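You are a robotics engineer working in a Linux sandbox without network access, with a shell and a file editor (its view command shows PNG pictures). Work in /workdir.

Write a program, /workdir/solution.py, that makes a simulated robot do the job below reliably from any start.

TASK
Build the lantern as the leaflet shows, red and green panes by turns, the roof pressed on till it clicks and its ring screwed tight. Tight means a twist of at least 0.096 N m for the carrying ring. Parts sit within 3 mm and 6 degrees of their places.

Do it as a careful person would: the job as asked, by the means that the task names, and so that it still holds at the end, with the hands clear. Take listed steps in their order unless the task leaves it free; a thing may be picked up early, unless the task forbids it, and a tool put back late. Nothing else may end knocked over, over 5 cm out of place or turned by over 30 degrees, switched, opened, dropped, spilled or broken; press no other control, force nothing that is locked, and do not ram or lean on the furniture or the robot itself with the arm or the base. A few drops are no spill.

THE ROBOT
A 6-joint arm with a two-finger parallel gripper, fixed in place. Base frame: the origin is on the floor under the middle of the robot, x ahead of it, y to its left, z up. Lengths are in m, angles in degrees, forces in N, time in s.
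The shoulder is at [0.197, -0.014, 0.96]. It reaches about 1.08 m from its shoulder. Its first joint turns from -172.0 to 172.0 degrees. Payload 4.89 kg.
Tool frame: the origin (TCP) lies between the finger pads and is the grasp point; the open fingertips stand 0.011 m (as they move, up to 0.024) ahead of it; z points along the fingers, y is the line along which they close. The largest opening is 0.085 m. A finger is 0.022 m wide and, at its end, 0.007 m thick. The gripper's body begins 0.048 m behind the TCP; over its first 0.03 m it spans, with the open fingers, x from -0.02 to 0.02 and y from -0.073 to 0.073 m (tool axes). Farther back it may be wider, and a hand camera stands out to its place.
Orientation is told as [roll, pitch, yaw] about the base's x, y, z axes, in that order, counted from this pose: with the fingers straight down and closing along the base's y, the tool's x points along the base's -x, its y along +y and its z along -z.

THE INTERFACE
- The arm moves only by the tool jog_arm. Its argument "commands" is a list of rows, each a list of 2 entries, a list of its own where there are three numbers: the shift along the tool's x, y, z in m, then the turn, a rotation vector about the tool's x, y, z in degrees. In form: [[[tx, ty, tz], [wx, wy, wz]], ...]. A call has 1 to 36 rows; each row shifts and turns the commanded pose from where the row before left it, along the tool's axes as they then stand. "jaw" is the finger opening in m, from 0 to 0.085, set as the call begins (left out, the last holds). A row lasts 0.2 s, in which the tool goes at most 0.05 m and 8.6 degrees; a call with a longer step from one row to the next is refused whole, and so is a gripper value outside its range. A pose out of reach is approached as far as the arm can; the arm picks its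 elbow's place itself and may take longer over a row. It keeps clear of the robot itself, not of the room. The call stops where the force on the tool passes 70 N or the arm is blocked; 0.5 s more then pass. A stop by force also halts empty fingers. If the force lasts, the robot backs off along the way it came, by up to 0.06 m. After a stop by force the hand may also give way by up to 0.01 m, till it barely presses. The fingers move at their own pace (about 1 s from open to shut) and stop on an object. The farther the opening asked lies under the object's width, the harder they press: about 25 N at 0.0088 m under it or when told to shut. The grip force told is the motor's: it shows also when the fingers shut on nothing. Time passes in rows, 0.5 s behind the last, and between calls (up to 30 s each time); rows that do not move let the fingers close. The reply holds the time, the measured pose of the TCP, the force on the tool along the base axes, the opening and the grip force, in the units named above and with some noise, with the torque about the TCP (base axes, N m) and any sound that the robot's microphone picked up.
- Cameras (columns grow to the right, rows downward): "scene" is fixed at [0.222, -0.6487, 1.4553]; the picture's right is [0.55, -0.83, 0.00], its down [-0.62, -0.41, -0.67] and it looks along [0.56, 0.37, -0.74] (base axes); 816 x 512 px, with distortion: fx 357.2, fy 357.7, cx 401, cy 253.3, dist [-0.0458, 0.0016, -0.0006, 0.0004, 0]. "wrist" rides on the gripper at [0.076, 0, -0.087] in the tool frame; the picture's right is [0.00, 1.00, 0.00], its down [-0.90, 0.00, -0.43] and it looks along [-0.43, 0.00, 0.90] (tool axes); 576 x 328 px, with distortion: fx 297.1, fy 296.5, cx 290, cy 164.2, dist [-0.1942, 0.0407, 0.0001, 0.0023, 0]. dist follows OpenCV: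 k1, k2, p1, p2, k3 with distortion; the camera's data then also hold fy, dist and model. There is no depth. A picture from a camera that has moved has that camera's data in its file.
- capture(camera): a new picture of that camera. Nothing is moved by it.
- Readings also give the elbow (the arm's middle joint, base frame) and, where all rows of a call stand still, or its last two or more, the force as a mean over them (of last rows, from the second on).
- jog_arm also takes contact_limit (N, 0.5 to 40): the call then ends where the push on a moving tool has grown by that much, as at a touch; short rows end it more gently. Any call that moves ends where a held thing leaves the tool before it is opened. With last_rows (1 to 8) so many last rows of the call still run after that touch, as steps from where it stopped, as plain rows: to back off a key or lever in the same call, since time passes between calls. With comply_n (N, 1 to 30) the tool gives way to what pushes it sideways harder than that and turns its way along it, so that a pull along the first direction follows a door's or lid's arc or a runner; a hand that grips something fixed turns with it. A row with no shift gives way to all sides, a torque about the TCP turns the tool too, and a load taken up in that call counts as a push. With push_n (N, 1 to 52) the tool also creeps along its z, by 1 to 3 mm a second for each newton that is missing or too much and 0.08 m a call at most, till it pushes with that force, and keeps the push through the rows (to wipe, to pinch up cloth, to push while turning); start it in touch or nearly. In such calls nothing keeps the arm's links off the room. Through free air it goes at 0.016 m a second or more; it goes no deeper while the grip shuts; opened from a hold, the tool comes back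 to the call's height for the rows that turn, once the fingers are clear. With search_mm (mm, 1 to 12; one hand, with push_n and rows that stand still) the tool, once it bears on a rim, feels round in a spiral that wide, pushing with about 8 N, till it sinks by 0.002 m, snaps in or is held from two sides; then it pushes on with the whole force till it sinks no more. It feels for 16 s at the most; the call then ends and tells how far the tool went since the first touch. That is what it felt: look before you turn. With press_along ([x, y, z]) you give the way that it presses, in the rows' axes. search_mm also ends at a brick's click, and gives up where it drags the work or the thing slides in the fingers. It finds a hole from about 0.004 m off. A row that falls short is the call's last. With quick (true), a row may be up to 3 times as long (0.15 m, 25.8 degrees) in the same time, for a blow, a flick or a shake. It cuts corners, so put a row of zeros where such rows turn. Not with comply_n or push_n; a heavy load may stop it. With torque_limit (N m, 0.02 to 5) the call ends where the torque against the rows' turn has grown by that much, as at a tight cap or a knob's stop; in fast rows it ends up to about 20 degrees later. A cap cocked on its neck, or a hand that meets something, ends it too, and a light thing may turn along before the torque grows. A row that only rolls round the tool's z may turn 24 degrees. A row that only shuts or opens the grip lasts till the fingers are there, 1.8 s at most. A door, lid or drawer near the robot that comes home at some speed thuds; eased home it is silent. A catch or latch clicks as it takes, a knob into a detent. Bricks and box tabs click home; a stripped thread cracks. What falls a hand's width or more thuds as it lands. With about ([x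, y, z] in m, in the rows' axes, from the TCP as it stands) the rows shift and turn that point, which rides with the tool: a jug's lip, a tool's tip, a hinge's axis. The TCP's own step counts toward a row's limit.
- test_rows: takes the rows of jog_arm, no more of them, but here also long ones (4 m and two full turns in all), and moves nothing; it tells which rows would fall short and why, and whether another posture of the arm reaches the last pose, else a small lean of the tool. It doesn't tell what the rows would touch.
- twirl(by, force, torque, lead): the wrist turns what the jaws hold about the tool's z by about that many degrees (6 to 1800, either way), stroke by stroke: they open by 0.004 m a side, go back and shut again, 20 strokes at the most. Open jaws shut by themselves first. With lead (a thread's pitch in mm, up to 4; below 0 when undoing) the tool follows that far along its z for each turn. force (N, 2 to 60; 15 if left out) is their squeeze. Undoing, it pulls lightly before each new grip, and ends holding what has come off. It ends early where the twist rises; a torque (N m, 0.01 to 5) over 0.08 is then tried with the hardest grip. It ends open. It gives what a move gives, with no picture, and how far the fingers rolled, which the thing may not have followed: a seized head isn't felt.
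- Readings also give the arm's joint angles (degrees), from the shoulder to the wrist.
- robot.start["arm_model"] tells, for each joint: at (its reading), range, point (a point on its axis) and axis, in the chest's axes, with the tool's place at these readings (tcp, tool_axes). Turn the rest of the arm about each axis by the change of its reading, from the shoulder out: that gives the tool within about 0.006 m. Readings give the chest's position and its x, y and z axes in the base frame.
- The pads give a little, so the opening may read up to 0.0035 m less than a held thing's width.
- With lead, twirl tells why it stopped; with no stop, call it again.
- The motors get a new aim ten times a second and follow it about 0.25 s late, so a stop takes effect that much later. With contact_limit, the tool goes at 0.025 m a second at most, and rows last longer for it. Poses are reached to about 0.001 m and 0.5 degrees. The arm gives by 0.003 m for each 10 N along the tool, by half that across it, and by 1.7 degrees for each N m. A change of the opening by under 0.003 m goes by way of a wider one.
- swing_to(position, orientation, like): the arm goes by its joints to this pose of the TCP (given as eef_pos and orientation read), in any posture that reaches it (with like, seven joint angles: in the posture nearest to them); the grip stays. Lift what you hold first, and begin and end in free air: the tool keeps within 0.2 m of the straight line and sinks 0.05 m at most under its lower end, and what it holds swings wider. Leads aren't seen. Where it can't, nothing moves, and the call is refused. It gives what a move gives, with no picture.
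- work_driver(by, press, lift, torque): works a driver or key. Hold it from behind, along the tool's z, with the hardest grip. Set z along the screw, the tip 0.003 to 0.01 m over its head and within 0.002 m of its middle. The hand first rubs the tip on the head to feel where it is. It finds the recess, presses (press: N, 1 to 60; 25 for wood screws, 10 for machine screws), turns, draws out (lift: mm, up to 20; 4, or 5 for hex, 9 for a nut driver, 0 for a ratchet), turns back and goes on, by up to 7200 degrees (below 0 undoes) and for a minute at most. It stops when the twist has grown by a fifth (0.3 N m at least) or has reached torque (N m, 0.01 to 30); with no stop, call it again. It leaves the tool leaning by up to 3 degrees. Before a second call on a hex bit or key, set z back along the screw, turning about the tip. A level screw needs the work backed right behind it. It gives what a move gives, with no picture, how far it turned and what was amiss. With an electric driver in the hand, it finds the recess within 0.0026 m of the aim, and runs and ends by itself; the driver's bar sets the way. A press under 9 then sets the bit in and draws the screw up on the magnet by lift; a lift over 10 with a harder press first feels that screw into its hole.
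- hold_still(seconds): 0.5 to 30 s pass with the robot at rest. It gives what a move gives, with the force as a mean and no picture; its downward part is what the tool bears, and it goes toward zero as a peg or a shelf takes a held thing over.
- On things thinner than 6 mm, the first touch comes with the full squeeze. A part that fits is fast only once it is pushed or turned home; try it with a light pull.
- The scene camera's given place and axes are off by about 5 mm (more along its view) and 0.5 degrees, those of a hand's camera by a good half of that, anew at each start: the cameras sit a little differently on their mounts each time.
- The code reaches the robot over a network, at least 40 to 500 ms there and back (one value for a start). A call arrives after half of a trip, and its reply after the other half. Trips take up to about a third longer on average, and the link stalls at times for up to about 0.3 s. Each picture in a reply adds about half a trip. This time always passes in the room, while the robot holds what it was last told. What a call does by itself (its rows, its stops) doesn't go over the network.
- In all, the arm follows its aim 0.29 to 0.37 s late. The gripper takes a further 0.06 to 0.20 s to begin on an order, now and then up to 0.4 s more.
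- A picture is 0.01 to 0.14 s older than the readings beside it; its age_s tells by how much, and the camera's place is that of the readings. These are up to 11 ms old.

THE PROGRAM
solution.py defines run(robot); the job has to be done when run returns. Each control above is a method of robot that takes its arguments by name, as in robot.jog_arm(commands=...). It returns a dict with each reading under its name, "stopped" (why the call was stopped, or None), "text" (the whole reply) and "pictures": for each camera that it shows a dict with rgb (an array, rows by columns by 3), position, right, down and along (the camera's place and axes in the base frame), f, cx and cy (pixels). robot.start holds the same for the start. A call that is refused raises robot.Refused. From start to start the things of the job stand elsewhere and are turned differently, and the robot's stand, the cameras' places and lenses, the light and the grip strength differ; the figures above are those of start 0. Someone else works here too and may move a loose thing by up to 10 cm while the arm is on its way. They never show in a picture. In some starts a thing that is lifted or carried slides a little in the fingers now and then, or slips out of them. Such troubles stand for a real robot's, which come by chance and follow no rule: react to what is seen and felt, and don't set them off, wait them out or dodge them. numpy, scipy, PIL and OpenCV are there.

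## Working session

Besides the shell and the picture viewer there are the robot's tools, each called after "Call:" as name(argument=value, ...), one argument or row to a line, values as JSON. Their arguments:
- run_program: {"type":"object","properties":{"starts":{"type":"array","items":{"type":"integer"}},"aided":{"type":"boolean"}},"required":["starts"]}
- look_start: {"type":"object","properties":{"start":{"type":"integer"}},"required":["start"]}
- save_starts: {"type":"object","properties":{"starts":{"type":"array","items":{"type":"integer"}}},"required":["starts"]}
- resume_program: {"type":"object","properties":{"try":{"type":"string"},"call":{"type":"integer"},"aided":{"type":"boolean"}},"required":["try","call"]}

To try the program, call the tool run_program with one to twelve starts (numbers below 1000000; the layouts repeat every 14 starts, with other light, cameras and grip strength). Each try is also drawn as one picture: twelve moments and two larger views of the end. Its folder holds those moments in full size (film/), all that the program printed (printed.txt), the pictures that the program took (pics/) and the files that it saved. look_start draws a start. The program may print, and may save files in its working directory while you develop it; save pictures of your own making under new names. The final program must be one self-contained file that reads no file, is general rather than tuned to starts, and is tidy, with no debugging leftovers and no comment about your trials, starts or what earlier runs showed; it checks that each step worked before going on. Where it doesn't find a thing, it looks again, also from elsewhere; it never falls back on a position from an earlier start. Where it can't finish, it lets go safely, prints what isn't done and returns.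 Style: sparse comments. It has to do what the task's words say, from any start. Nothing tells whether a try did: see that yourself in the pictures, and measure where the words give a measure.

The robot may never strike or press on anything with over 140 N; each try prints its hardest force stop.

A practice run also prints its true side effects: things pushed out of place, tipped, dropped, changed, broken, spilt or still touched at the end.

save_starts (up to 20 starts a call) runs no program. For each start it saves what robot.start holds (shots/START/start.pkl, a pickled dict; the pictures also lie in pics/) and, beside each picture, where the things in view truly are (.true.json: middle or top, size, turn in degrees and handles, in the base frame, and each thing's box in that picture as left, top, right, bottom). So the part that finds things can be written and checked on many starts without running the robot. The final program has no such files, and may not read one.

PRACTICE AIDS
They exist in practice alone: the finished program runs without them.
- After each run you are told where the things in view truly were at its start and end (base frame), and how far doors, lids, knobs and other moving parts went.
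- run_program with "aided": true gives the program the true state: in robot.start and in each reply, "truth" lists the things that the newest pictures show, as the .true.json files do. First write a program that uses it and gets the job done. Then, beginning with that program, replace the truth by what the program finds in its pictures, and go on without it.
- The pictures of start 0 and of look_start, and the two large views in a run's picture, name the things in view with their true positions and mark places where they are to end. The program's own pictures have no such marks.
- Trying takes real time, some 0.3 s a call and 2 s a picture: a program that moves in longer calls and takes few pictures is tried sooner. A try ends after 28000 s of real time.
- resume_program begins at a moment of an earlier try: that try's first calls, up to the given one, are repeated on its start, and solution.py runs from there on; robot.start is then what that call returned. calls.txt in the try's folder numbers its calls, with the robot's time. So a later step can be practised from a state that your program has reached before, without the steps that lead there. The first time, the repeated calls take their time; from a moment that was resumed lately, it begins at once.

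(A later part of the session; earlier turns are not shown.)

```bash
cd /workdir && sed -n 1,520p solution.py
```

```text
"""Builds the lantern: cup, tea light, red panes, green panes, bands, roof, ring.

Lengths are in mm and angles in degrees; only the class Arm speaks metres.
A pose is a 4 x 4 matrix. A thing's origin lies in the middle of its underside.
"""
from collections import namedtuple
from copy import copy
from functools import lru_cache
from itertools import cycle, islice, product

import cv2
import numpy as np
from scipy.spatial.transform import Rotation

# Sizes of the kit's parts.
FLOOR, POST_TOP, POST_RADIUS, CHANNEL, BASE_RADIUS = 18.0, 110.0, 62.7, 53.65, 75.0
SHEET_WIDTH, SHEET_THICK, PANE_HEIGHT, BAND_HEIGHT = 53.0, 3.0, 62.0, 28.0
RACK_WIDTH, RACK_LENGTH, RACK_HEIGHT, SLOT_FLOOR = 60.0, 238.0, 16.0, 8.0
SLOTS, SIDES = np.arange(-100.0, 101.0, 40.0), np.arange(0, 360, 60)
CUP_HEIGHT, TEA_HEIGHT, STUD_TOP, PEG_TOP, HOOP_WIDTH = 50.2, 17.0, 73.5, 28.0, 35.0
TEA_SEAT, ROOF_SEAT, RING_START, RING_PITCH = 61.0, 102.0, 172.4, 1.0
STEM_WIDTH, LEAFLET_HEIGHT = 14.2, 280.0

NAMES = {"base": "base", "cup": "candle cup", "tea": "tea light", "red": "red pane", "green": "green pane",
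         "band": "pierced band", "roof": "roof", "ring": "carrying ring"}
UP = np.array([0.0, 0.0, 1.0])


class Trouble(Exception):
    """A step can't be finished."""


class Lost(Trouble):
    """The part is not where it was thought to be: not in the hand, or not in its place."""


def wrap(angle, period=360.0, near=0.0):
    return (angle - near + period / 2) % period - period / 2 + near


def heading(vector):
    return np.degrees(np.arctan2(vector[1], vector[0]))


def towards(angle):
    return np.array([np.cos(np.radians(angle)), np.sin(np.radians(angle)), 0.0])


def pose(place=(0, 0, 0), turn=(0, 0, 0)):
    result = np.eye(4)
    result[:3, :3] = Rotation.from_rotvec(np.radians(turn)).as_matrix()
    result[:3, 3] = place
    return result


def standing(place, yaw=0.0):
    return pose(place, (0, 0, yaw))


def tool_pose(place, yaw, lean=0.0):
    """Fingers down, then leaned towards the heading yaw; the camera looks that way too."""
    return standing(place, yaw) @ pose(turn=(0, 180 - lean, 0))


def raised(frame, height):
    return pose(UP * height) @ frame


def at(frame):
    return frame[:3, 3]


def yaw_of(frame):
    return heading(frame[:3, 1]) - 90


def turn_between(first, second):
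    return np.degrees(Rotation.from_matrix(first[:3, :3].T @ second[:3, :3]).as_rotvec())


def tilt_of(frame):
    return np.degrees(np.arccos(np.clip(frame[2, 2], -1, 1)))


def apply(frame, points):
    return np.asarray(points) @ frame[:3, :3].T + at(frame)


def inverse(frame):
    return np.linalg.inv(frame)


def length(vector):
    return np.linalg.norm(vector, axis=-1)


def lathe(profile, sides=36):
    angles = np.radians(30 + np.arange(sides) * 360 / sides)
    stretch = 1 / np.cos(np.pi / sides)
    return np.array([[r * stretch * np.cos(a), r * stretch * np.sin(a), z]
                     for r, z in profile for a in angles])


def box(xs, ys, zs):
    return np.array([[x, y, z] for x in xs for y in ys for z in zs], float)


def prism(half_width, section):
    return np.array([[x, y, z] for x in (-half_width, half_width) for y, z in section], float)


def hoop(radius, wire, height, pieces=18):
    a, b = np.meshgrid(np.linspace(0, 2 * np.pi, pieces + 1), np.arange(10) * np.pi / 5, indexing="ij")
    out = radius + wire * np.cos(b)
    rings = np.stack([out * np.cos(a), wire * np.sin(b), height + out * np.sin(a)], -1)
    return [rings[i:i + 2].reshape(-1, 3) for i in range(pieces)]


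def base_shape():
    parts = [lathe([(64.5, 10.5), (64.5, 14.5), (62.2, 16.8)], 6)]
    for side in range(6):
        spin = standing((0, 0, 0), 60 * side)
        for sign in (1, -1):
            parts.append(apply(spin, box((50.0, 57.3), (23 * sign, 29.1 * sign), (16.8, POST_TOP))))
        parts.append(apply(spin, lathe([(2.9, 16.8), (2.9, POST_TOP)], 12) + towards(30) * POST_RADIUS))
    return parts


def slabs(width, depth, height, across=1, along=1):
    """A box, cut into smaller ones."""
    xs, ys = np.linspace(-width / 2, width / 2, across + 1), np.linspace(-depth / 2, depth / 2, along + 1)
    return [box(xs[i:i + 2], ys[j:j + 2], (0, height)) for i in range(across) for j in range(along)]


def racked_shape(height):
    return [slabs(SHEET_WIDTH, SHEET_THICK, height)[0] + (0, y, SLOT_FLOOR) for y in SLOTS]


def placed(frame, shape):
    return [apply(frame, part) for part in shape]


# A shape is a list of convex parts.
SHEETS = {"red": PANE_HEIGHT, "green": PANE_HEIGHT, "band": BAND_HEIGHT}
SHAPES = {
    "base": base_shape(),
    "roof": [lathe([(62.6, 0), (62.6, 11.1), (54.5, 15.6)], 6),
             lathe([(54.5, 15.6), (42.8, 32.7), (27.9, 44.8), (12.2, 51)], 6),
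             lathe([(12.2, 40), (12.2, 64.5)]), lathe([(2.2, 50), (2.2, STUD_TOP)], 12)],
    "cup": [lathe([(15.8, 0), (15.8, 1.4), (7.1, 8.5)]), lathe([(7.1, 5), (7.1, 40)]),
            lathe([(7.1, 32.8), (22.2, 42.6), (22.2, CUP_HEIGHT)])],
    "ring": [lathe([(10.15, 0), (10.15, 3.1), (7.3, 5.7)], 24),
             lathe([(7.3, 3), (7.3, 13.4), (3, 16.4)], 24)] + hoop(14.9, 2.63, 31),
    "tea": [lathe([(19, TEA_HEIGHT - 0.01), (19, TEA_HEIGHT)])],
    "rack": slabs(RACK_WIDTH, RACK_LENGTH, RACK_HEIGHT),
    **{kind: slabs(SHEET_WIDTH, SHEET_THICK, height) for kind, height in SHEETS.items()},
}
RACK_TABS = [box((-13, 13), (side * 116, side * 146), (0, 8)) for side in (1, -1)]
LYING_TILTS = {"cup": (80, 180), "ring": (101,)}
PERIOD = {"base": 60, "roof": 60, "ring": 180, "rack": 180}

# The same things as the hand has to keep clear of them.
BULK = {**SHAPES, "rack": slabs(RACK_WIDTH - 6, RACK_LENGTH + 30, RACK_HEIGHT - 3, 3, 14),
        "tea": [lathe([(19, 0), (19, TEA_HEIGHT)])],
        **{kind: slabs(SHEET_WIDTH, SHEET_THICK, height, 8) for kind, height in SHEETS.items()}}


def fingertip(opening):
    """How far the fingertips stand ahead of the TCP."""
    return 24 - 57.15 + np.sqrt(57.15 ** 2 - (opening / 2 - 5.5) ** 2)


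def finger_shape(opening):
    y, z = opening / 2, fingertip(opening)
    finger = [prism(11, [(y, z), (y + 7, z), (y + 7.5, z - 37), (y, z - 37)]),
              prism(7.5, [(y + 7, z - 3), (y + 14, z - 16), (y + 15, z - 37), (y + 7, z - 37)]),
              prism(13.5, [(y + 1, z - 37), (y + 16, z - 33), (y + 31, z - 48), (y + 1, z - 50)]),
              prism(19.5, [(y + 1, z - 41), (y + 10, z - 38), (y + 31, z - 50), (66, -72), (66, -90), (7, -90)])]
    return finger + [part * (1, -1, 1) for part in finger]


# The layer in which each kind of thing shows: where it stands as it was laid out, and however it lies.
COLOURS = {"tea": "white", "rack": "pale", "band": "grey", "red": "red", "green": "green",
           **dict.fromkeys(("base", "roof", "cup", "ring"), "brass")}
FALLEN_COLOURS = {"tea": "metal", "band": "tin", "red": "red glass", "green": "green glass",
                  **dict.fromkeys(("base", "roof", "cup", "ring"), "shiny")}
EDGE_LAYERS = {"brass": "yellow", "white": "blue", "pale": "pale"}


class Shot:
    """A picture from the hand camera, with its colours measured against the table's wood."""

    def __init__(self, picture, tool, opening, eye):
        self.eye, self.tool = eye, tool
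        self.rgb = picture["rgb"].astype(np.float32)
        self.told = pose(np.array(picture["position"]) * 1000)
        axes = np.array([picture["right"], picture["down"], picture["along"]]).T
        self.told[:3, :3] = Rotation.from_matrix(axes).as_matrix()
        self.focal = np.array([picture["f"], picture["fy"]])
        self.centre = np.array([picture["cx"], picture["cy"]])
        self.dist = np.array(picture["dist"], float)
        self.seen = 1 - self.silhouette(placed(tool, finger_shape(opening)), 4)
        self.layers = None

    @property
    def camera(self):
        return self.told @ self.eye.mount

    def flat(self, points):
        local = apply(inverse(self.camera), points)
        return local[..., :2] / np.maximum(local[..., 2:], 5.0)

    def bend(self, flat):
        x, y = flat[..., 0], flat[..., 1]
        k1, k2, p1, p2 = self.dist[:4]
        r = np.minimum(x * x + y * y, 2.5)
        gain = 1 + r * (k1 + r * k2)
        bent = np.stack([x * gain + 2 * p1 * x * y + p2 * (r + 2 * x * x),
                         y * gain + p1 * (r + 2 * y * y) + 2 * p2 * x * y], -1)
        return bent * self.focal + self.centre

    def pixel(self, points):
        return self.bend(self.flat(points))

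    def silhouette(self, parts, grow=0):
        mask = np.zeros(self.rgb.shape[:2], np.uint8)
        for part in parts:
            hull = cv2.convexHull(np.clip(self.flat(part), -3, 3).astype(np.float32))[:, 0]
            steps = np.linspace(0, 1, 6, endpoint=False)[:, None]
            rim = (hull[:, None] * (1 - steps) + np.roll(hull, -1, 0)[:, None] * steps).reshape(-1, 2)
            cv2.fillPoly(mask, [np.round(self.bend(rim)).astype(np.int32)], 1)
        return cv2.dilate(mask, disc(grow)).astype(np.float32)

    def __getitem__(self, name):
        if self.layers is None:
            self.layers = colour_layers(self.rgb / self.eye.wood)
        return self.layers[name]


def disc(radius):
    return cv2.getStructuringElement(cv2.MORPH_ELLIPSE, (2 * radius + 1, 2 * radius + 1))


def ramp(value, low, high):
    return np.clip((value - low) / (high - low), 0, 1).astype(np.float32)


def wood_colour(shots):
    pixels = np.vstack([shot.rgb[::4, ::4].reshape(-1, 3) for shot in shots])
    red, green, blue = pixels.T
    brown = (red > 1.15 * green) & (red < 1.7 * green) & (green > 1.08 * blue) & (green < 1.6 * blue)
    wood = pixels[brown & (green > 45)]
    return np.median(wood / wood[:, 1:2], axis=0) * np.median(wood[:, 1])


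def filled(mask):
    """The mask with its holes closed."""
    rims = cv2.findContours(mask.astype(np.uint8), cv2.RETR_EXTERNAL, cv2.CHAIN_APPROX_SIMPLE)[0]
    return cv2.drawContours(np.zeros(mask.shape, np.uint8), rims, -1, 1, -1)


def colour_layers(relative):
    red, green, blue = (relative[..., i].astype(np.float32) for i in range(3))
    light = 0.3 * red + 0.7 * green
    yellow = light - blue
    tint, warm = yellow / (light + 0.1), (red - green) / (light + 0.1)
    hue = cv2.GaussianBlur((green - 0.583 * red - 0.417 * blue) / (light + 0.1), (0, 0), 0.8)
    brass = ramp(tint, 0.2, 0.34) * ramp(warm, -0.5, -0.35) * ramp(hue, -0.02, 0.04)
    near_brass = filled(cv2.morphologyEx((brass > 0.5).astype(np.uint8), cv2.MORPH_CLOSE, disc(5)))
    reddish, greenish = ramp(hue, -0.05, -0.1), ramp(hue, 0.09, 0.13) * ramp(warm, -0.25, -0.35)
    grey, white = ramp((blue - red) / (light + 0.1), 0.12, 0.3), ramp(blue, 1.9, 2.3) * ramp(tint, -0.1, -0.2)
    # A band's face may mirror the wood; then only its holes tell it from the grain.
    corners = cv2.cornerMinEigenVal(cv2.GaussianBlur(np.log(light + 0.3), (0, 0), 0.7), 7, ksize=3)
    pierced = ramp(np.sqrt(abs(corners) / np.percentile(corners, 35)), 3, 5)
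    return {"light": light, "yellow": yellow, "tint": tint, "blue": blue, "grey": grey, "white": white,
            "tones": np.log(relative + 0.15).astype(np.float32),
            "brass": np.maximum(brass, near_brass * ramp(light, 1.7, 2.0)),
            "red": ramp(warm, 0.25, 0.45) * ramp(hue, -0.04, -0.1),
            "green": ramp(warm, -0.5, -0.7),
            "glass": np.maximum(reddish, greenish),
            "glint": ramp(cv2.morphologyEx(light, cv2.MORPH_TOPHAT, disc(5)), 0.25, 0.5),
            "red glass": np.maximum(reddish, white),
            "green glass": np.maximum(greenish, white),
            "metal": grey * (1 - greenish),
            "tin": cv2.morphologyEx(np.maximum(grey * (1 - greenish), pierced), cv2.MORPH_CLOSE, disc(4)),
            "pale": ramp(hue, 0.025, 0.045) * ramp(hue, 0.14, 0.11) * ramp(tint, -0.15, -0.05),
            "wood": ramp(abs(hue), 0.035, 0.02) * ramp(abs(tint), 0.2, 0.14) * ramp(light, 0.35, 0.5)}


class Eye:
    """What all pictures share: the error of the camera's mount and the wood's colour."""

    def __init__(self):
        self.mount, self.wood = np.eye(4), None


def sample(image, pixels):
    table = pixels.reshape(len(pixels) if pixels.ndim > 1 else 1, -1, 2).astype(np.float32)
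    values = cv2.remap(image, table, None, cv2.INTER_LINEAR)
    return values.reshape(pixels.shape[:-1] + image.shape[2:])


class Grid:
    """A level square seen from above; index [i, j] runs along x and y."""

    def __init__(self, centre, half, cell):
        self.cell, self.count = cell, 8 * int(np.ceil(half / cell / 4))
        self.corner = np.array(centre[:2], float) - cell * (self.count - 1) / 2

    def place(self, index):
        return self.corner + np.asarray(index) * self.cell

    def places(self):
        return self.place(np.moveaxis(np.indices((self.count, self.count)), 0, -1))

    def read(self, image, places):
        return sample(image.astype(np.float32), ((np.asarray(places)[..., :2] - self.corner) / self.cell)[..., ::-1])

    def warp(self, shot, image, z):
        nodes = self.place(np.moveaxis(np.indices((self.count // 8,) * 2), 0, -1) * 8 + 3.5)
        pixels = shot.pixel(np.dstack([nodes, np.full(nodes.shape[:2], z)]))
        return sample(image, cv2.resize(pixels.astype(np.float32), None, fx=8, fy=8))

    def views(self, shots, masks, z):
        """Each mask, and where it is valid, laid onto the plane z."""
        laid = np.array([self.warp(s, np.dstack([m * s.seen, s.seen]), z) for s, m in zip(shots, masks)])
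        return laid[..., 0], laid[..., 1]

    def share(self, shots, masks, z):
        """The share of the pictures in which each cell falls into the mask."""
        hits, seen = self.views(shots, masks, z)
        return (hits.sum(0) + 0.05) / (seen.sum(0) + 0.15)


def table_height(grid, shots):
    """The height at which the wood's grain agrees between the pictures."""
    grains = [(cv2.GaussianBlur(s["light"], (0, 0), 2) - cv2.GaussianBlur(s["light"], (0, 0), 8))
              * cv2.erode(s["wood"], disc(6)) for s in shots]

    def agreement(z):
        laid = grid.views(shots, grains, z)[0]
        return (laid.sum(0) ** 2).sum() / (laid ** 2).sum()

    rough = max(np.arange(600.0, 901.0, 15.0), key=agreement)
    return max(rough + np.arange(-9.0, 10.0, 3.0), key=agreement)


def probes(parts, count=260):
    """Points spread through a shape."""
    random = np.random.default_rng(0)
    sizes = np.array([length(np.ptp(part, axis=0)) for part in parts])
    points = []
    for part, size in zip(parts, sizes):
        corners = part[random.integers(len(part), size=(int(np.ceil(count * size / sizes.sum())), 3))]
        mixed = (corners * random.dirichlet([0.6] * 3, len(corners))[..., None]).sum(1)
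        points.append(0.9 * mixed + 0.1 * part.mean(0))
    return np.vstack(points)


def search(grid, shots, masks, points, z, yaws, allowed):
    """Where, and turned how, the points fall best into the masks of all pictures."""
    level = np.round(points[:, 2] / 5).astype(int)
    pad = int(length(points[:, :2]).max() / grid.cell) + 2
    planes = {k: np.pad(grid.share(shots, masks, z + 5 * k), pad) for k in set(level)}
    best = (-1.0, None)
    for yaw in yaws:
        shifts = np.round(apply(standing((0, 0, 0), yaw), points)[:, :2] / grid.cell).astype(int) + pad
        score = sum(planes[k][i:i + grid.count, j:j + grid.count] for k, (i, j) in zip(level, shifts))
        score = cv2.GaussianBlur(score / len(points), (0, 0), 0.8) * allowed
        index = np.unravel_index(score.argmax(), score.shape)
        if score[index] > best[0]:
            best = (float(score[index]), standing([*grid.place(index), z], yaw))
    return best


def tumble_search(grid, z, shots, colour, points, allowed, tilting, random):
    """The pose above the table, turned any way and perhaps tilted, in which the points fall best into the colour."""
    images = [cv2.GaussianBlur(np.dstack([shot[colour] * shot.seen, shot.seen]), (0, 0), 0.8) for shot in shots]
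    floor = z + (0 if tilting else points[:, 2].min())
    middle, points = points.mean(0), random.permutation(points - points.mean(0))

    def share(tally):
        return (tally[..., 0] + 0.15) / (tally[..., 1] + 0.6)

    def score(places, turns, count):
        cloud = places[:, None] + points[:count] @ turns.transpose(0, 2, 1)
        tally = sum(sample(image, shot.pixel(cloud)) for shot, image in zip(shots, images))
        return share(tally).mean(1) - 0.05 * np.maximum(floor - cloud[..., 2].min(1), 0)

    levels = floor + np.arange(1, 130, grid.cell)
    volume = np.array([share(sum(grid.warp(shot, image, level) for shot, image in zip(shots, images))) * allowed
                       for level in levels])
    chance = np.maximum(volume.ravel() - 0.6, 0).astype(float) ** 2 + 1e-12
    k, i, j = np.unravel_index(random.choice(volume.size, 12000, p=chance / chance.sum()), volume.shape)
    places, freedom = np.c_[grid.place(np.c_[i, j]), levels[k]], np.array([1, tilting, tilting])
    angles = random.random((len(places), 3)) * 360 * freedom
    steps = np.geomspace(8, 0.15, 26)
    for step, keep in zip(steps, np.geomspace(150, 10, len(steps)).astype(int)):
        turns = Rotation.from_euler("ZXZ", angles, degrees=True)
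        scores = score(places, turns.as_matrix(), 50 if step > 3 else len(points))
        best = np.argsort(-scores)[:keep]
        found = pose(places[best[0]], turns[int(best[0])].as_rotvec(degrees=True))
        noise = random.normal(size=(6, keep, 6)) * step * random.random((6, keep, 1))
        noise[0] = 0
        places = (places[best] + noise[..., :3]).reshape(-1, 3)
        angles = (angles[best] + 2.5 * noise[..., 3:] * freedom).reshape(-1, 3)
    return float(scores.max()), found @ pose(-middle)


def outline(shot, parts, blockers=(), gap=3.0):
    """Points on the visible rim of the parts, with the rim's outward direction in the picture."""
    hulls, rim = [], []
    for number, part in enumerate(list(parts) + list(blockers)):
        flat = shot.flat(part) * 300
        order = cv2.convexHull(flat.astype(np.float32), returnPoints=False)[:, 0]
        corner = flat[order]
        side = np.roll(corner, -1, 0) - corner
        size = length(side) + 1e-9
        normal = np.c_[side[:, 1], -side[:, 0]] / size[:, None]
        hulls.append((normal, (normal * corner).sum(1) + (2 if number >= len(parts) else 0)))
        if number < len(parts) and size.sum() < 5000:
            run = np.r_[0, np.cumsum(size)]
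            along = np.arange(gap / 2, run[-1], gap)
            k = np.searchsorted(run, along) - 1
            u = ((along - run[k]) / size[k])[:, None]
            rim.append(np.c_[part[order[k]] * (1 - u) + part[np.roll(order, -1)[k]] * u, normal[k]])
    rim = np.vstack(rim + [np.zeros((0, 5))])
    flat = shot.flat(rim[:, :3]) * 300
    keep = length(flat) < 400
    for step in (0.3, 3.0):
        for normal, offset in hulls:
            keep &= ((flat + rim[:, 3:] * step) @ normal.T - offset).max(1) > 0
    flat, rim = flat[keep] / 300, rim[keep]
    pixels = shot.bend(flat)
    tangent = shot.bend(flat + np.c_[-rim[:, 4], rim[:, 3]] * 1e-3) - pixels
    normal = np.c_[tangent[:, 1], -tangent[:, 0]] / length(tangent)[:, None]
    keep = sample(shot.seen, pixels + 4 * normal) > 0.99 if len(rim) else []
    return rim[keep, :3], pixels[keep], normal[keep]


def find_edges(shot, pixels, normal, colour, reach):
    """For each rim point, how far outward the colour really ends (nan where that isn't seen)."""
    steps = np.arange(-reach - 3, reach + 3.01, 0.5)
    line = pixels[:, None] + normal[:, None] * steps[:, None]
    beside = np.c_[-normal[:, 1], normal[:, 0]][:, None]
    strength = shot[EDGE_LAYERS.get(colour, "tones")]
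    value = sum(sample(strength, line + beside * k) for k in (-1, 0, 1)) / 3
    drop, inside = value[:, 4:-8] - value[:, 8:-4], sample(shot[colour], line)
    if colour == "brass":
        tint = sample(shot["tint"], line)
        fits = (tint[:, 2:-10] > 0.25) & (tint[:, 11:-1] < 0.2) & (sample(shot["light"], line)[:, 11:-1] > 0.3)
    elif drop.ndim == 3:
        drop = 0.6 * length(drop)
        fits = inside[:, 2:-10] > 0.5
    else:
        fits = (inside[:, 1:-11] > 0.5) & (inside[:, 12:] < 0.5)
    fits[:, 1:-1] &= (drop[:, 1:-1] >= drop[:, 2:]) & (drop[:, 1:-1] > drop[:, :-2])
    fits[:, [0, -1]] = False
    score = np.where(fits & (drop > 0.1), np.minimum(drop, 0.3) / (1 + (steps[6:-6] / reach) ** 2), 0)
    rows, k = np.arange(len(score)), np.clip(score.argmax(1), 1, drop.shape[1] - 2)
    before, peak, after = drop[rows, k - 1], drop[rows, k], drop[rows, k + 1]
    offset = steps[6:-6][k] + 0.25 * (before - after) / np.minimum(before - 2 * peak + after, -1e-6)
    return np.where(score[rows, k] > 0, offset, np.nan)


def refine(shots, shape, frame, spread, colour="brass", reaches=(8, 5, 3, 2, 2),
           pivot=None, blockers=(), calibrate=False):
    """Fits a shape's rim to the pictures. spread: how far it may shift and turn about the pivot's axes.

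    Returns the pose and, for each picture, the share of the rim that was found where it should be.
    """
    eye, pivot = shots[0].eye, frame if pivot is None else pivot
    spread = np.r_[spread, np.array([3, 3, 3, 0.4, 0.4, 0.4]) * calibrate].astype(float)
    free, state = np.flatnonzero(spread), np.zeros(12)
    mount = eye.mount

    def moved_by(values):
        eye.mount = mount @ pose(values[6:9], values[9:])
        return pivot @ pose(values[:3], values[3:6]) @ inverse(pivot) @ frame

    for reach in reaches:
        now, marks, support = moved_by(state), [], []
        for shot in shots:
            points, pixels, normal = outline(shot, placed(now, shape), placed(now, blockers))
            offset = find_edges(shot, pixels, normal, colour, reach) if len(points) else np.zeros(0)
            good = np.isfinite(offset)
            support.append((abs(offset[good]) < 1).sum() / max(len(points), 20))
            marks.append((shot, apply(inverse(now), points[good]), normal[good],
                          (pixels[good] * normal[good]).sum(1) + offset[good]))

        def misfit(values):
            moved = moved_by(values)
            return np.concatenate([(s.pixel(apply(moved, p)) * n).sum(1) - e for s, p, n, e in marks])

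        error = misfit(state)
        slope = np.stack([(misfit(state + np.eye(12)[i] * 0.01) - error) / 0.01 for i in free], 1)
        step, stiffness = np.zeros(len(free)), spread[free] ** -2
        for _ in range(6):
            weight = 1 / (1 + ((error + slope @ step) / (0.2 * reach)) ** 2)
            step = np.linalg.solve(slope.T @ (slope * weight[:, None]) + np.diag(stiffness),
                                   -slope.T @ (weight * error) - stiffness * state[free])
        state[free] += step
    return moved_by(state), np.array(support)


def sight_sheet(shot, frame, height, colour, across=0.0, along=6.0, down=0.0):
    """Finds a sheet that is seen edge-on, within so much of the pose. Returns its pose and how plain it is."""
    def look(image, x, y, z):
        return sample(image, shot.pixel(apply(frame, np.stack(np.broadcast_arrays(x, y, z), -1))))

    half, mask = SHEET_WIDTH / 2, shot[colour]
    span = np.linspace(3 - half, half - 3, 16)
    ys = np.arange(-across, across + 0.1, 0.25)
    strips = look(mask, span, (ys[:, None] + [-2.5, -1, 0, 1, 2.5])[..., None], height).mean(2)
    y = ys[(strips @ [-1, 1, 1, 1, -1] - 0.01 * abs(ys)).argmax()]
    near = half * np.sign(at(inverse(frame) @ shot.camera)[0])
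    x, z = np.meshgrid(np.arange(-along, along + 0.1, 0.2), np.arange(-down, down / 5 + 0.1, 0.25))
    tones = np.log(cv2.GaussianBlur(cv2.morphologyEx(shot.rgb, cv2.MORPH_OPEN, np.ones((5, 1))), (0, 0), 0.6) + 12)

    def edge(corner, outward):
```

```bash
cd /workdir && sed -n 520,1000p solution.py
```

```text
    def edge(corner, outward):
        """How sharply the tone changes at a corner, after staying even up to it."""
        before, inner, outer, far = (look(tones, x + corner[0] + k * outward[0], y, z + corner[1] + k * outward[1])
                                     for k in (-2, -1, 1, -7))
        return np.sqrt(length(inner - outer)) - 0.7 * np.sqrt(np.maximum(length(before - far), 0.2))

    top = z + height
    inside = look(mask, x[..., None] + span, y, top[..., None]).mean(2)
    beyond = look(mask, x - near * 1.1, y, top)
    score = (edge((-near, height), (-near / half, 0)) + edge((near, height), (0.8 * near / half, 0))
             + 0.7 * edge((near, 0), (0, -2)) + inside - 0.7 * beyond - 0.5 * abs(x) / along - 0.005 * abs(z))
    best = np.unravel_index(score.argmax(), score.shape)
    return frame @ pose((x[best], y, z[best])), float(inside[best] - 0.5 * beyond[best])


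def pane_colour(shots, frame):
    points = apply(frame, probes(SHAPES["red"], 60))
    return max(("red", "green"), key=lambda colour: sum(
        sample(shot[colour] * shot.seen, shot.pixel(points)).sum() for shot in shots))


def paper_mask(shot):
    """The leaflet: a large white patch, with its drawings."""
    mask = np.zeros(shot.seen.shape, np.uint8)
    white = (shot["white"] * (1 - shot["brass"]) * shot.seen > 0.5).astype(np.uint8)
    for rim in cv2.findContours(white, cv2.RETR_EXTERNAL, cv2.CHAIN_APPROX_SIMPLE)[0]:
        if cv2.contourArea(cv2.convexHull(rim)) > 1500:
            cv2.fillConvexPoly(mask, cv2.convexHull(rim), 1)
    return cv2.dilate(mask, disc(3)).astype(np.float32)


def largest_patch(mask):
    count, labels, stats, _ = cv2.connectedComponentsWithStats(mask.astype(np.uint8))
    if count < 2:
        return np.zeros(mask.shape, np.uint8)
    return (labels == 1 + stats[1:, cv2.CC_STAT_AREA].argmax()).astype(np.uint8)


class Table:
    """The table's height, its top, and the strip that the leaflet takes up."""

    def __init__(self, shots):
        centre = np.mean([at(shot.tool) for shot in shots], axis=0)
        self.grid = Grid(centre, 620, 3)
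        self.z = table_height(Grid(centre, 620, 5), shots)
        self.chart(shots)

    def chart(self, shots):
        wood = self.grid.views(shots, [np.maximum(s["wood"], s["pale"]) for s in shots], self.z)[0]
        top = largest_patch(cv2.morphologyEx((wood.max(0) > 0.6).astype(np.uint8), cv2.MORPH_OPEN, disc(6)))
        cv2.fillConvexPoly(top, cv2.convexHull(cv2.findNonZero(top)), 1)
        self.leaflet = largest_patch(self.grid.share(shots, [paper_mask(s) for s in shots], self.z) > 0.4)
        self.room = cv2.distanceTransform(top & (1 - self.leaflet), cv2.DIST_L2, 5) * self.grid.cell

    def allows(self, places, margin=6):
        return self.grid.read(self.room, places) > margin

    def backdrop(self, shot):
        """The part of the picture that shows the table's top."""
        flat = np.moveaxis(np.indices(shot.seen.shape[::-1])[:, ::4, ::4], 0, -1).reshape(-1, 1, 2) + 1.5
        lens = np.array([[shot.focal[0], 0, shot.centre[0]], [0, shot.focal[1], shot.centre[1]], [0, 0, 1]])
        rays = np.c_[cv2.undistortPoints(flat, lens, shot.dist)[:, 0], np.ones(len(flat))] @ shot.camera[:3, :3].T
        rays = (rays / np.maximum(-rays[:, 2:], 0.01)).reshape(-1, shot.seen.shape[0] // 4, 3)
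        eye, depth = at(shot.camera), at(shot.camera)[2] - self.z
        mask = self.allows(eye + rays * depth, 14)
        for height in np.arange(0, min(depth, LEAFLET_HEIGHT), 30):
            mask &= self.grid.read(self.leaflet, eye + rays * (depth - height)) < 0.5
        return cv2.resize(mask.T.astype(np.float32), shot.seen.shape[::-1])

    def leaflet_fence(self):
        """Upright cylinders along the leaflet's rim: x, y, radius, top."""
        rims = cv2.findContours(self.leaflet, cv2.RETR_EXTERNAL, cv2.CHAIN_APPROX_NONE)[0]
        rim = self.grid.place(np.vstack(rims)[::6, 0, ::-1]) if rims else np.zeros((0, 2))
        return np.c_[rim, np.tile((6, self.z + LEAFLET_HEIGHT), (len(rim), 1))]


def looks(kind):
    """How a fallen part may show: its attitude (None for any), points in its colour, its shape."""
    upright, shape = np.eye(4), SHAPES[kind]
    if kind == "tea":
        wall = lathe([(19, z) for z in (1.5, 6, 11, 15.5)], 60)
        return [(upright, lathe([(18, TEA_HEIGHT), (10, TEA_HEIGHT)], 24), shape),
                (pose(UP * 19, (90, 0, 0)), wall[wall[:, 1] > 11], BULK[kind])]
    if kind not in SHEETS:
        lying = [pose(turn=(tilt, 0, 0)) for tilt in LYING_TILTS.get(kind, ())]
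        lying = [raised(turn, -np.vstack(placed(turn, shape))[:, 2].min()) for turn in lying]
        return [(attitude, probes(shape, 200), shape) for attitude in [upright, *lying, None]]
    half, height = SHEET_WIDTH / 2, SHEETS[kind]
    face = box(np.linspace(1 - half, half - 1, 14), [0], np.linspace(1, height - 1, int(height / 4) + 1))
    rim = (abs(face[:, 0]) > half - 1.5) | (abs(face[:, 2] - height / 2) > height / 2 - 1.5)
    face = np.vstack([face[rim], face[rim], face[~rim][::3]])
    flat, sideways = pose((0, 0, SHEET_THICK / 2), (90, 0, 0)), pose((0, 0, half), (0, 90, 0))
    sunk = RACK_HEIGHT - SLOT_FLOOR
    racked = (upright, face[face[:, 2] > sunk], [np.maximum(shape[0], (-half, -half, sunk))])
    return [racked] + [(attitude, face, shape) for attitude in (upright, flat, sideways, None)]


def wax_side(shots, frame):
    """A tea light's pose, the right way round: the top has the wick and, on its side, doesn't mirror the table."""
    def light(shot, place, radii):
        pixels = shot.pixel(apply(place, lathe([(r, TEA_HEIGHT) for r in radii], 24)))
        facing = place[:3, 2] @ (at(shot.camera) - at(place)) > 30
        clear = min(sample(shot.seen * (1 - shot["brass"]), pixels)) > 0.5
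        return sample(shot["light"], pixels) if facing and clear else np.full(1, np.nan)

    def wick(shot):
        return 1 - light(shot, frame, np.arange(0.5, 5, 0.5)).min() / light(shot, frame, [8]).min()

    def shine(place):
        return np.nanmax([1] + [np.median(light(shot, place, [5, 10, 15])) for shot in shots])

    flipped = frame @ pose(UP * TEA_HEIGHT, (180, 0, 0))
    if tilt_of(frame) > 45:
        return max((frame, flipped), key=shine)
    return frame if np.nanmax([0] + [wick(shot) for shot in shots]) > 0.1 else flipped


def masked(shots, colour, table, known):
    """The pictures without what the known things (kind, pose) hide, or show in that colour."""
    alike, others, racks = [], [], []
    for kind, frame in known:
        if FALLEN_COLOURS.get(kind) == colour or (kind in ("tea", "rack") and colour != "shiny"):
            alike += placed(frame, RACK_TABS if kind == "rack" else SHAPES[kind])
        if kind == "rack":
            racks += placed(frame, SHAPES[kind] + RACK_TABS)
        else:
            others += placed(frame, SHAPES[kind])
    shots, blur = [copy(shot) for shot in shots], 4 * (colour == "tin")
    for shot in shots:
        shiny = np.maximum(shot["brass"], shot["glint"] * (1 - shot.silhouette(racks + others, 3)))
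        shot.layers = {**shot.layers, "shiny": shiny}
        covered = shot.silhouette(others, 1 + blur) * (1 - shot["metal" if colour == "tin" else colour])
        hidden = np.maximum(shot.silhouette(alike, 3 + blur), covered)
        shot.seen = cv2.erode(shot.seen, disc(blur)) * table.backdrop(shot) * (1 - hidden)
    return shots


def locate(kind, shots, table, grid, known, searched=()):
    """Finds a part, however it lies, among the known things. Returns how plain it is, and its pose."""
    colour, results = FALLEN_COLOURS[kind], [(0.0, None)]
    shots, random = masked(shots, colour, table, known), np.random.default_rng(0)
    for attitude, points, shape in looks(kind):
        free, allowed = attitude is None, table.allows(grid.places())
        attitude = np.eye(4) if free else attitude
        for place in searched:
            allowed &= length(grid.places() - place[:2]) > 90
        for _ in range(6 if free else 3):
            share, frame = tumble_search(grid, table.z, shots, colour, apply(attitude, points), allowed, free, random)
            middle = apply(frame @ attitude, points.mean(0))
            frame, support = refine(shots, shape, frame @ attitude, (6, 6, 6, 15 * free, 15 * free, 15),
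                                    colour, (10, 7, 5, 3, 2, 2), pose(middle))
            twin = any(length(apply(place, points.mean(0)) - middle) < 8 for other, place in known if other == kind)
            sunk = np.vstack(placed(frame, shape))[:, 2].min() < table.z - 4
            plain = 0 if twin or sunk else share * np.sort(support)[-3:].mean() * (0.8 if free else 1)
            results.append((plain, wax_side(shots, frame) if kind == "tea" else frame))
            if share < 0.5 or plain > 0.45:
                break
            if plain < 0.15:
                allowed &= length(grid.places() - middle[:2]) > 25
    return max(results, key=lambda result: result[0])


# The arm's links.
PAN_AXIS, UPPER_ARM, FOREARM, SIDESTEP, WRIST, HAND = np.array([60.0, 0.0, 960.0]), 425, 392, 134, 100, 242
STRETCH, ROLL_LIMIT, SITE_RADIUS = 812, 170, 828
STILL = [[0, 0, 0], [0, 0, 0]]


def radius(place):
    return length(np.asarray(place)[..., :2] - PAN_AXIS[:2])


def bearing(place):
    return heading(np.asarray(place)[:2] - PAN_AXIS[:2])


def polar(distance, angle, z):
    return PAN_AXIS * (1, 1, 0) + towards(angle) * distance + UP * z


class Posture:
    """How the arm stands for a pose of the tool."""

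    def __init__(self, tool):
        x, z = tool[:3, 0], tool[:3, 2]
        wrist = at(tool) - HAND * z
        self.pan = bearing(wrist) - np.degrees(np.arcsin(SIDESTEP / max(radius(wrist), SIDESTEP)))
        side = towards(self.pan + 90)
        ahead = np.cross(z, side) / length(np.cross(z, side))
        self.roll = np.degrees(np.arctan2(-x @ np.cross(z, ahead), -x @ ahead))
        self.chain = [at(tool) - 150 * z, wrist, wrist - WRIST * ahead, wrist - WRIST * ahead - SIDESTEP * side]
        self.stretch = length(self.chain[-1] - PAN_AXIS)
        self.possible = self.stretch < STRETCH and abs(self.roll) < ROLL_LIMIT

    def balls(self):
        """The wrist and the forearm as balls: x, y, z, radius."""
        way = (self.chain[-1] - PAN_AXIS) / self.stretch
        along = min((UPPER_ARM ** 2 - FOREARM ** 2 + self.stretch ** 2) / (2 * self.stretch), UPPER_ARM)
        upward = np.cross(way, towards(self.pan + 90))
        chain = self.chain + [PAN_AXIS + way * along + upward * np.sqrt(UPPER_ARM ** 2 - along ** 2)]
        centres = np.vstack([np.linspace(a, b, int(length(b - a) / 25) + 2) for a, b in zip(chain, chain[1:])])
        housing = self.chain[-1] - np.outer((0, 20), towards(self.pan + 90))
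        return np.vstack([np.c_[centres, np.full(len(centres), 48.0)], np.c_[housing, np.full(2, 66.0)]])


@lru_cache(maxsize=64)
def hand_balls(opening, thinned=1):
    """The fingers, the gripper's body and the camera as balls in the tool's frame."""
    points = []
    for part in finger_shape(opening):
        for side in part.reshape(2, -1, 3):
            points += [np.linspace(a, b, int(length(b - a) / 6) + 1, endpoint=False)
                       for a, b in zip(side, np.roll(side, -1, 0))]
    points = np.vstack(points)
    points = np.vstack([points[points[:, 0] > 0] * (share, 1, 1) for share in (-1, -0.5, 0, 0.5, 1)])[::thinned]
    body = [(0, 0, -70, 22), (0, 0, -125, 55), (76, 0, -87, 34), (50, 0, -115, 28)]
    collar = [(*(towards(angle) * 40 - UP * 94), 17) for angle in range(0, 360, 24)]
    return np.vstack([np.c_[points, np.ones(len(points))], body, collar])


def columns(parts):
    """Upright cylinders around the parts: x, y, radius, top."""
    return np.array([[*p[:, :2].mean(0), length(p[:, :2] - p[:, :2].mean(0)).max(), p[:, 2].max()] for p in parts])


def all_balls(tool, hand):
    return np.vstack([np.c_[apply(tool, hand[:, :3]), hand[:, 3]], Posture(tool).balls()])


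def lowest(tool, hand, arm=False):
    balls = all_balls(tool, hand) if arm else np.c_[apply(tool, hand[:, :3]), hand[:, 3]]
    return (balls[:, 2] - balls[:, 3]).min()


def clearance(tool, hand, obstacles, ample=15.0):
    """The least gap between the obstacles and the hand or the arm, up to an ample one."""
    gaps = [ample]
    balls = all_balls(tool, hand)
    for group in (balls[balls[:, 3] <= 1], balls[balls[:, 3] > 1]):
        middle = group[:, :2].mean(0)
        span = (length(group[:, :2] - middle) + group[:, 3]).max() + ample
        near = obstacles[(length(obstacles[:, :2] - middle) - obstacles[:, 2] < span)
                         & (obstacles[:, 3] > (group[:, 2] - group[:, 3]).min() - ample)]
        aside = np.hypot(group[:, :1] - near[:, 0], group[:, 1:2] - near[:, 1]) - near[:, 2]
        above = group[:, 2:3] - near[:, 3]
        gap = np.where((aside > 0) & (above > 0), np.hypot(aside, above), np.maximum(aside, above))
        gaps.append((gap - group[:, 3:]).min(initial=ample))
    return min(gaps)


def within_reach(tool):
    """The pose, leaned outward as little as the arm needs."""
    axis = towards(bearing(at(tool)) - 90)
    for lean in np.arange(0, 40, 0.5):
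        leaned = pose(at(tool), axis * lean) @ pose(-at(tool)) @ tool
        if Posture(leaned).stretch < STRETCH + 1:
            return leaned
    return tool


def waypoints(start, goal, step):
    """Poses along a straight line, with the hand turning the way that its last joint allows."""
    def numbers(tool):
        axis = np.cross(-UP, tool[:3, 2])
        swing = axis * np.degrees(np.arctan2(length(axis), -tool[2, 2])) / max(length(axis), 1e-9)
        posture = Posture(tool)
        return np.r_[at(tool), swing, wrap(yaw_of(pose(turn=-swing) @ tool), near=posture.pan - posture.roll)]

    first, last = numbers(start), numbers(goal)
    change = last - first
    count = int(np.ceil(max(length(change[:3]) / step, (length(change[3:6]) + abs(change[6])) / 7, 0.01)))
    return [within_reach(pose(v[:3], v[3:6]) @ tool_pose((0, 0, 0), v[6]))
            for v in np.linspace(first, last, count + 1)[1:]]


class Arm:
    def __init__(self, robot):
        self.robot, self.eye = robot, Eye()
        self.holding = self.latched = False
        self.thuds = 0
        self.read(robot.start)

    def read(self, reply):
        turn = Rotation.from_euler("xyz", reply["orientation"], degrees=True).as_rotvec()
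        self.tool = pose(np.array(reply["eef_pos"]) * 1000, np.degrees(turn)) @ pose(turn=(0, 180, 0))
        self.opening, self.squeeze = reply["gripper_width"] * 1000, reply["grasp_force"]
        self.force = np.array(reply.get("mean force", reply["ft_force"]), float)
        self.twist = -np.array(reply["wrist_torque"], float) @ self.tool[:3, 2]
        self.stopped = reply.get("stopped") or ""
        if "leant on" in reply["text"]:
            self.stopped += " the arm leant on something"
        self.listen(reply)

    def listen(self, reply):
        """The roof's catch snaps as it takes and pops as it lets go; what falls thuds."""
        heard = str(reply.get("heard"))
        self.thuds += heard.count("thud")
        if "snap" in heard or "pop" in heard:
            self.latched = heard.rfind("snap") > heard.rfind("pop")

    def look(self):
        reply = self.robot.capture(camera="wrist")
        self.listen(reply)
        return Shot(reply["pictures"]["wrist"], self.tool, self.opening, self.eye)

    def jog(self, rows, opening=None, **options):
        """Runs rows given in mm and degrees. True if something stopped them."""
        if opening is not None:
            options["jaw"] = float(np.clip(opening, 0, 85)) / 1000
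        for first in range(0, len(rows), 36):
            commands = [[[float(v) / 1000 for v in shift], [float(v) for v in turn]]
                        for shift, turn in rows[first:first + 36]]
            self.read(self.robot.jog_arm(commands=commands, **options))
            if self.holding and (self.opening < self.holding - 1.5 or "left the tool" in self.stopped):
                self.holding = False
                raise Lost("it slipped out of the fingers")
            if self.stopped:
                return True
        return False

    def follow(self, frames, **options):
        rows = []
        for before, after in zip([self.tool] + frames, frames):
            shift, turn = at(inverse(before) @ after), turn_between(before, after)
            count = int(max(length(shift) / 49, length(turn) / 8.5)) + 1
            rows += [[pose(turn=-turn * k / count)[:3, :3] @ shift / count, turn / count] for k in range(count)]
        return self.jog(rows, **options)

    def move(self, goal, step=40, **options):
        return self.follow(waypoints(self.tool, goal, step), **options)

    def travel(self, goal, height, opening=None):
        """Up to that height, across, and down to the goal."""
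        height = max(height, min(at(self.tool)[2], at(goal)[2]))
        frames, start = [], self.tool
        for stop in (raised(start, max(height - at(start)[2], 0)), raised(goal, max(height - at(goal)[2], 0)), goal):
            if length(at(stop) - at(start)) + length(turn_between(start, stop)) > 1:
                frames += waypoints(start, stop, 30 if self.holding else 42)
                frames.append(frames[-1])
                start = stop
        if self.follow(frames or [goal], opening=opening):
            raise Trouble("the arm was stopped on its way: " + self.stopped)

    def settle(self, goal, ahead=20.0, tolerance=0.45, tries=6):
        """Brings the point so far ahead of the TCP onto that of the goal, by the arm's own readings."""
        point = np.array([0, 0, ahead])
        if length(at(goal) - at(self.tool)) > 3:
            self.move(goal, 15)
        for _ in range(tries):
            miss, turn = apply(goal, point) - apply(self.tool, point), turn_between(self.tool, goal)
            turn = 0.7 * turn * (length(turn) > 0.45)
            if length(miss[:2]) < tolerance and abs(miss[2]) < min(1.2, 0.3 + tolerance) and not turn.any():
                break
            self.jog([[0.7 * miss @ self.tool[:3, :3] - np.cross(np.radians(turn), point), turn], STILL])

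    def feel(self, way, stages, limit):
        """Goes along a way in stages of (distance, step), past light rubbing. True if it met something."""
        origin, ends = at(self.tool), np.cumsum([distance for distance, _ in stages])
        for _ in range(8):
            before = gone = (at(self.tool) - origin) @ way
            rows = []
            while gone < ends[-1] - 0.2:
                step = min(stages[np.searchsorted(ends, gone + 0.1)][1], ends[-1] - gone)
                rows.append([way @ self.tool[:3, :3] * step, (0, 0, 0)])
                gone += step
            if not self.jog(rows, contact_limit=limit):
                return False
            if (at(self.tool) - origin) @ way - before < 0.8:
                break
        return True

    def grip(self):
        self.jog([STILL] * 3, opening=0)
        return self.opening

    def ease_grip(self, width, squeeze):
        """From the full grip on a thin part down to about that squeeze."""
        self.jog([STILL] * 3, opening=width - max(width * squeeze / max(self.squeeze, 2 * squeeze), 1))

    def release(self, opening):
        self.holding = False
        self.jog([STILL] * 2, opening=opening)


# Where each part is gripped: height on the part, how far behind the fingertips, opening to come with, width.
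GRIPS = {"cup": (46, 13, 62, 43.6), "tea": (13.5, 5, 56, 38.1), "roof": (58, 5.5, 44, 25.5), "ring": (31, 15, 30, 6),
         "red": (52, 10, 16, 2.9), "green": (52, 10, 16, 2.9), "band": (20, 10, 16, 2.9)}
HOVER, MOST_LEAN, UPRIGHT_COST, LAID_COST = 45, 58, 13, 100
NO_OBSTACLES = np.zeros((0, 4))

# After a grasp that isn't the regular one, the part is set down and gripped anew.
Grasp = namedtuple("Grasp", "tool opening width regular")


class Thing:
    def __init__(self, kind, frame=None, rack=None):
        self.kind, self.rack = kind, rack
        self.frame = np.eye(4) if frame is None else frame
        self.shape, self.blockers, self.tried = SHAPES[kind], [], []
        self.hold = self.grasp = None

    @property
    def place(self):
        return at(self.frame)

    @property
    def upright(self):
        return tilt_of(self.frame) < 1.5

    def parts(self):
        return placed(self.frame, self.shape)


def backed(tool, distance):
    return tool @ pose((0, 0, -distance))


def lean_of(tool):
    return 180 - tilt_of(tool)


def view_pose(target, distance, yaw, slant):
    """The pose from which the camera looks at the target, at that slant from upright."""
    return tool_pose(target, yaw, slant - 25.4) @ pose(-np.array([76 - 0.429 * distance, 0, 0.903 * distance - 87]))


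def upright_grasps(point, behind, opening, width, yaws, most_lean=MOST_LEAN):
    """Grasps from above with their costs, the least leaning first."""
    options = [(abs(lean) + 10 * (lean != 0) + 0.04 * abs(wrap(yaw - bearing(point))), yaw, lean)
               for yaw in yaws for size in range(0, most_lean, 3) for lean in {size, -size}]
    for cost, yaw, lean in sorted(options):
        yield cost, Grasp(tool_pose(point, yaw, lean) @ pose((0, 0, behind - fingertip(width))), opening, width, True)


def fallen_holds(kind):
    """Ways to hold a fallen part: a point on it, the line along which the fingers close, its width there."""
    x, y, z = np.eye(3)
    height, _, _, width = GRIPS[kind]
    if kind in SHEETS:
        top = SHEETS[kind]
        return ([(x * side + z * level, y, width) for side in (0, -17, 17) for level in (height, top, top + 5.5)]
                + [(y * off + z * level, x, SHEET_WIDTH) for off in (0, -7, 7) for level in (height, top, top / 2, 8)]
                + [(x * side + z * top / 2, z, top) for side in (0, -17, 17)])
    if kind == "ring":
        return [(z * height, y, width)] + [(z * height, towards(angle)[[0, 2, 1]], HOOP_WIDTH)
                                           for angle in (0, -20, 20, -40, 40)]
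    others = {"cup": [(54, width), (20.5, STEM_WIDTH)], "tea": [(TEA_HEIGHT, width)]}
    places = [(height, width)] + others.get(kind, [])
    return [(z * level, towards(angle), size) for level, size in places for angle in range(0, 180, 6)]


def low_grasp(point, across, lean, width, floor):
    """The tool's pose for fingers that close on the point along a line, their tips no lower than the floor."""
    down = across * across[2] - UP
    ahead = pose(turn=across * lean)[:3, :3] @ down / length(down)
    tool = np.eye(4)
    tool[:3, :3] = np.c_[np.cross(across, ahead), across, ahead]
    corner = apply(tool, (11 * np.clip(-4 * tool[2, 0], -1, 1), 0, fingertip(width)))
    inward = apply(tool, (0, 0, fingertip(width) - 10)) - corner
    tool[:3, 3] = point - corner - inward * np.clip((point[2] - floor) / inward[2], 0, 1)
    return raised(tool, max(floor - apply(tool, np.vstack(finger_shape(width)))[:, 2].min(), 0))


def grounded(kind, frame):
    """A pose with the same attitude in which the part lies on the origin."""
    corners = np.vstack(placed(frame, BULK[kind]))
    return pose(-np.r_[corners[:, :2].mean(0), corners[:, 2].min()]) @ frame


def righted(thing, tool):
    """How the part is to rest after this grasp: upright or, if it was upside down, first on its side."""
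    if tilt_of(thing.frame) < 135:
        return np.eye(4)
    turns = (pose(turn=tool[:3, 1] * angle) for angle in (90, -90))
    return grounded(thing.kind, min(turns, key=lambda turn: lean_of(turn @ tool)) @ thing.frame)


def fallen_grasps(thing):
    """Grasps with their costs; first come the untried ones from which the hand can right the part."""
    floor, options = np.vstack(placed(thing.frame, BULK[thing.kind]))[:, 2].min(), []
    for point, line, width in fallen_holds(thing.kind):
```

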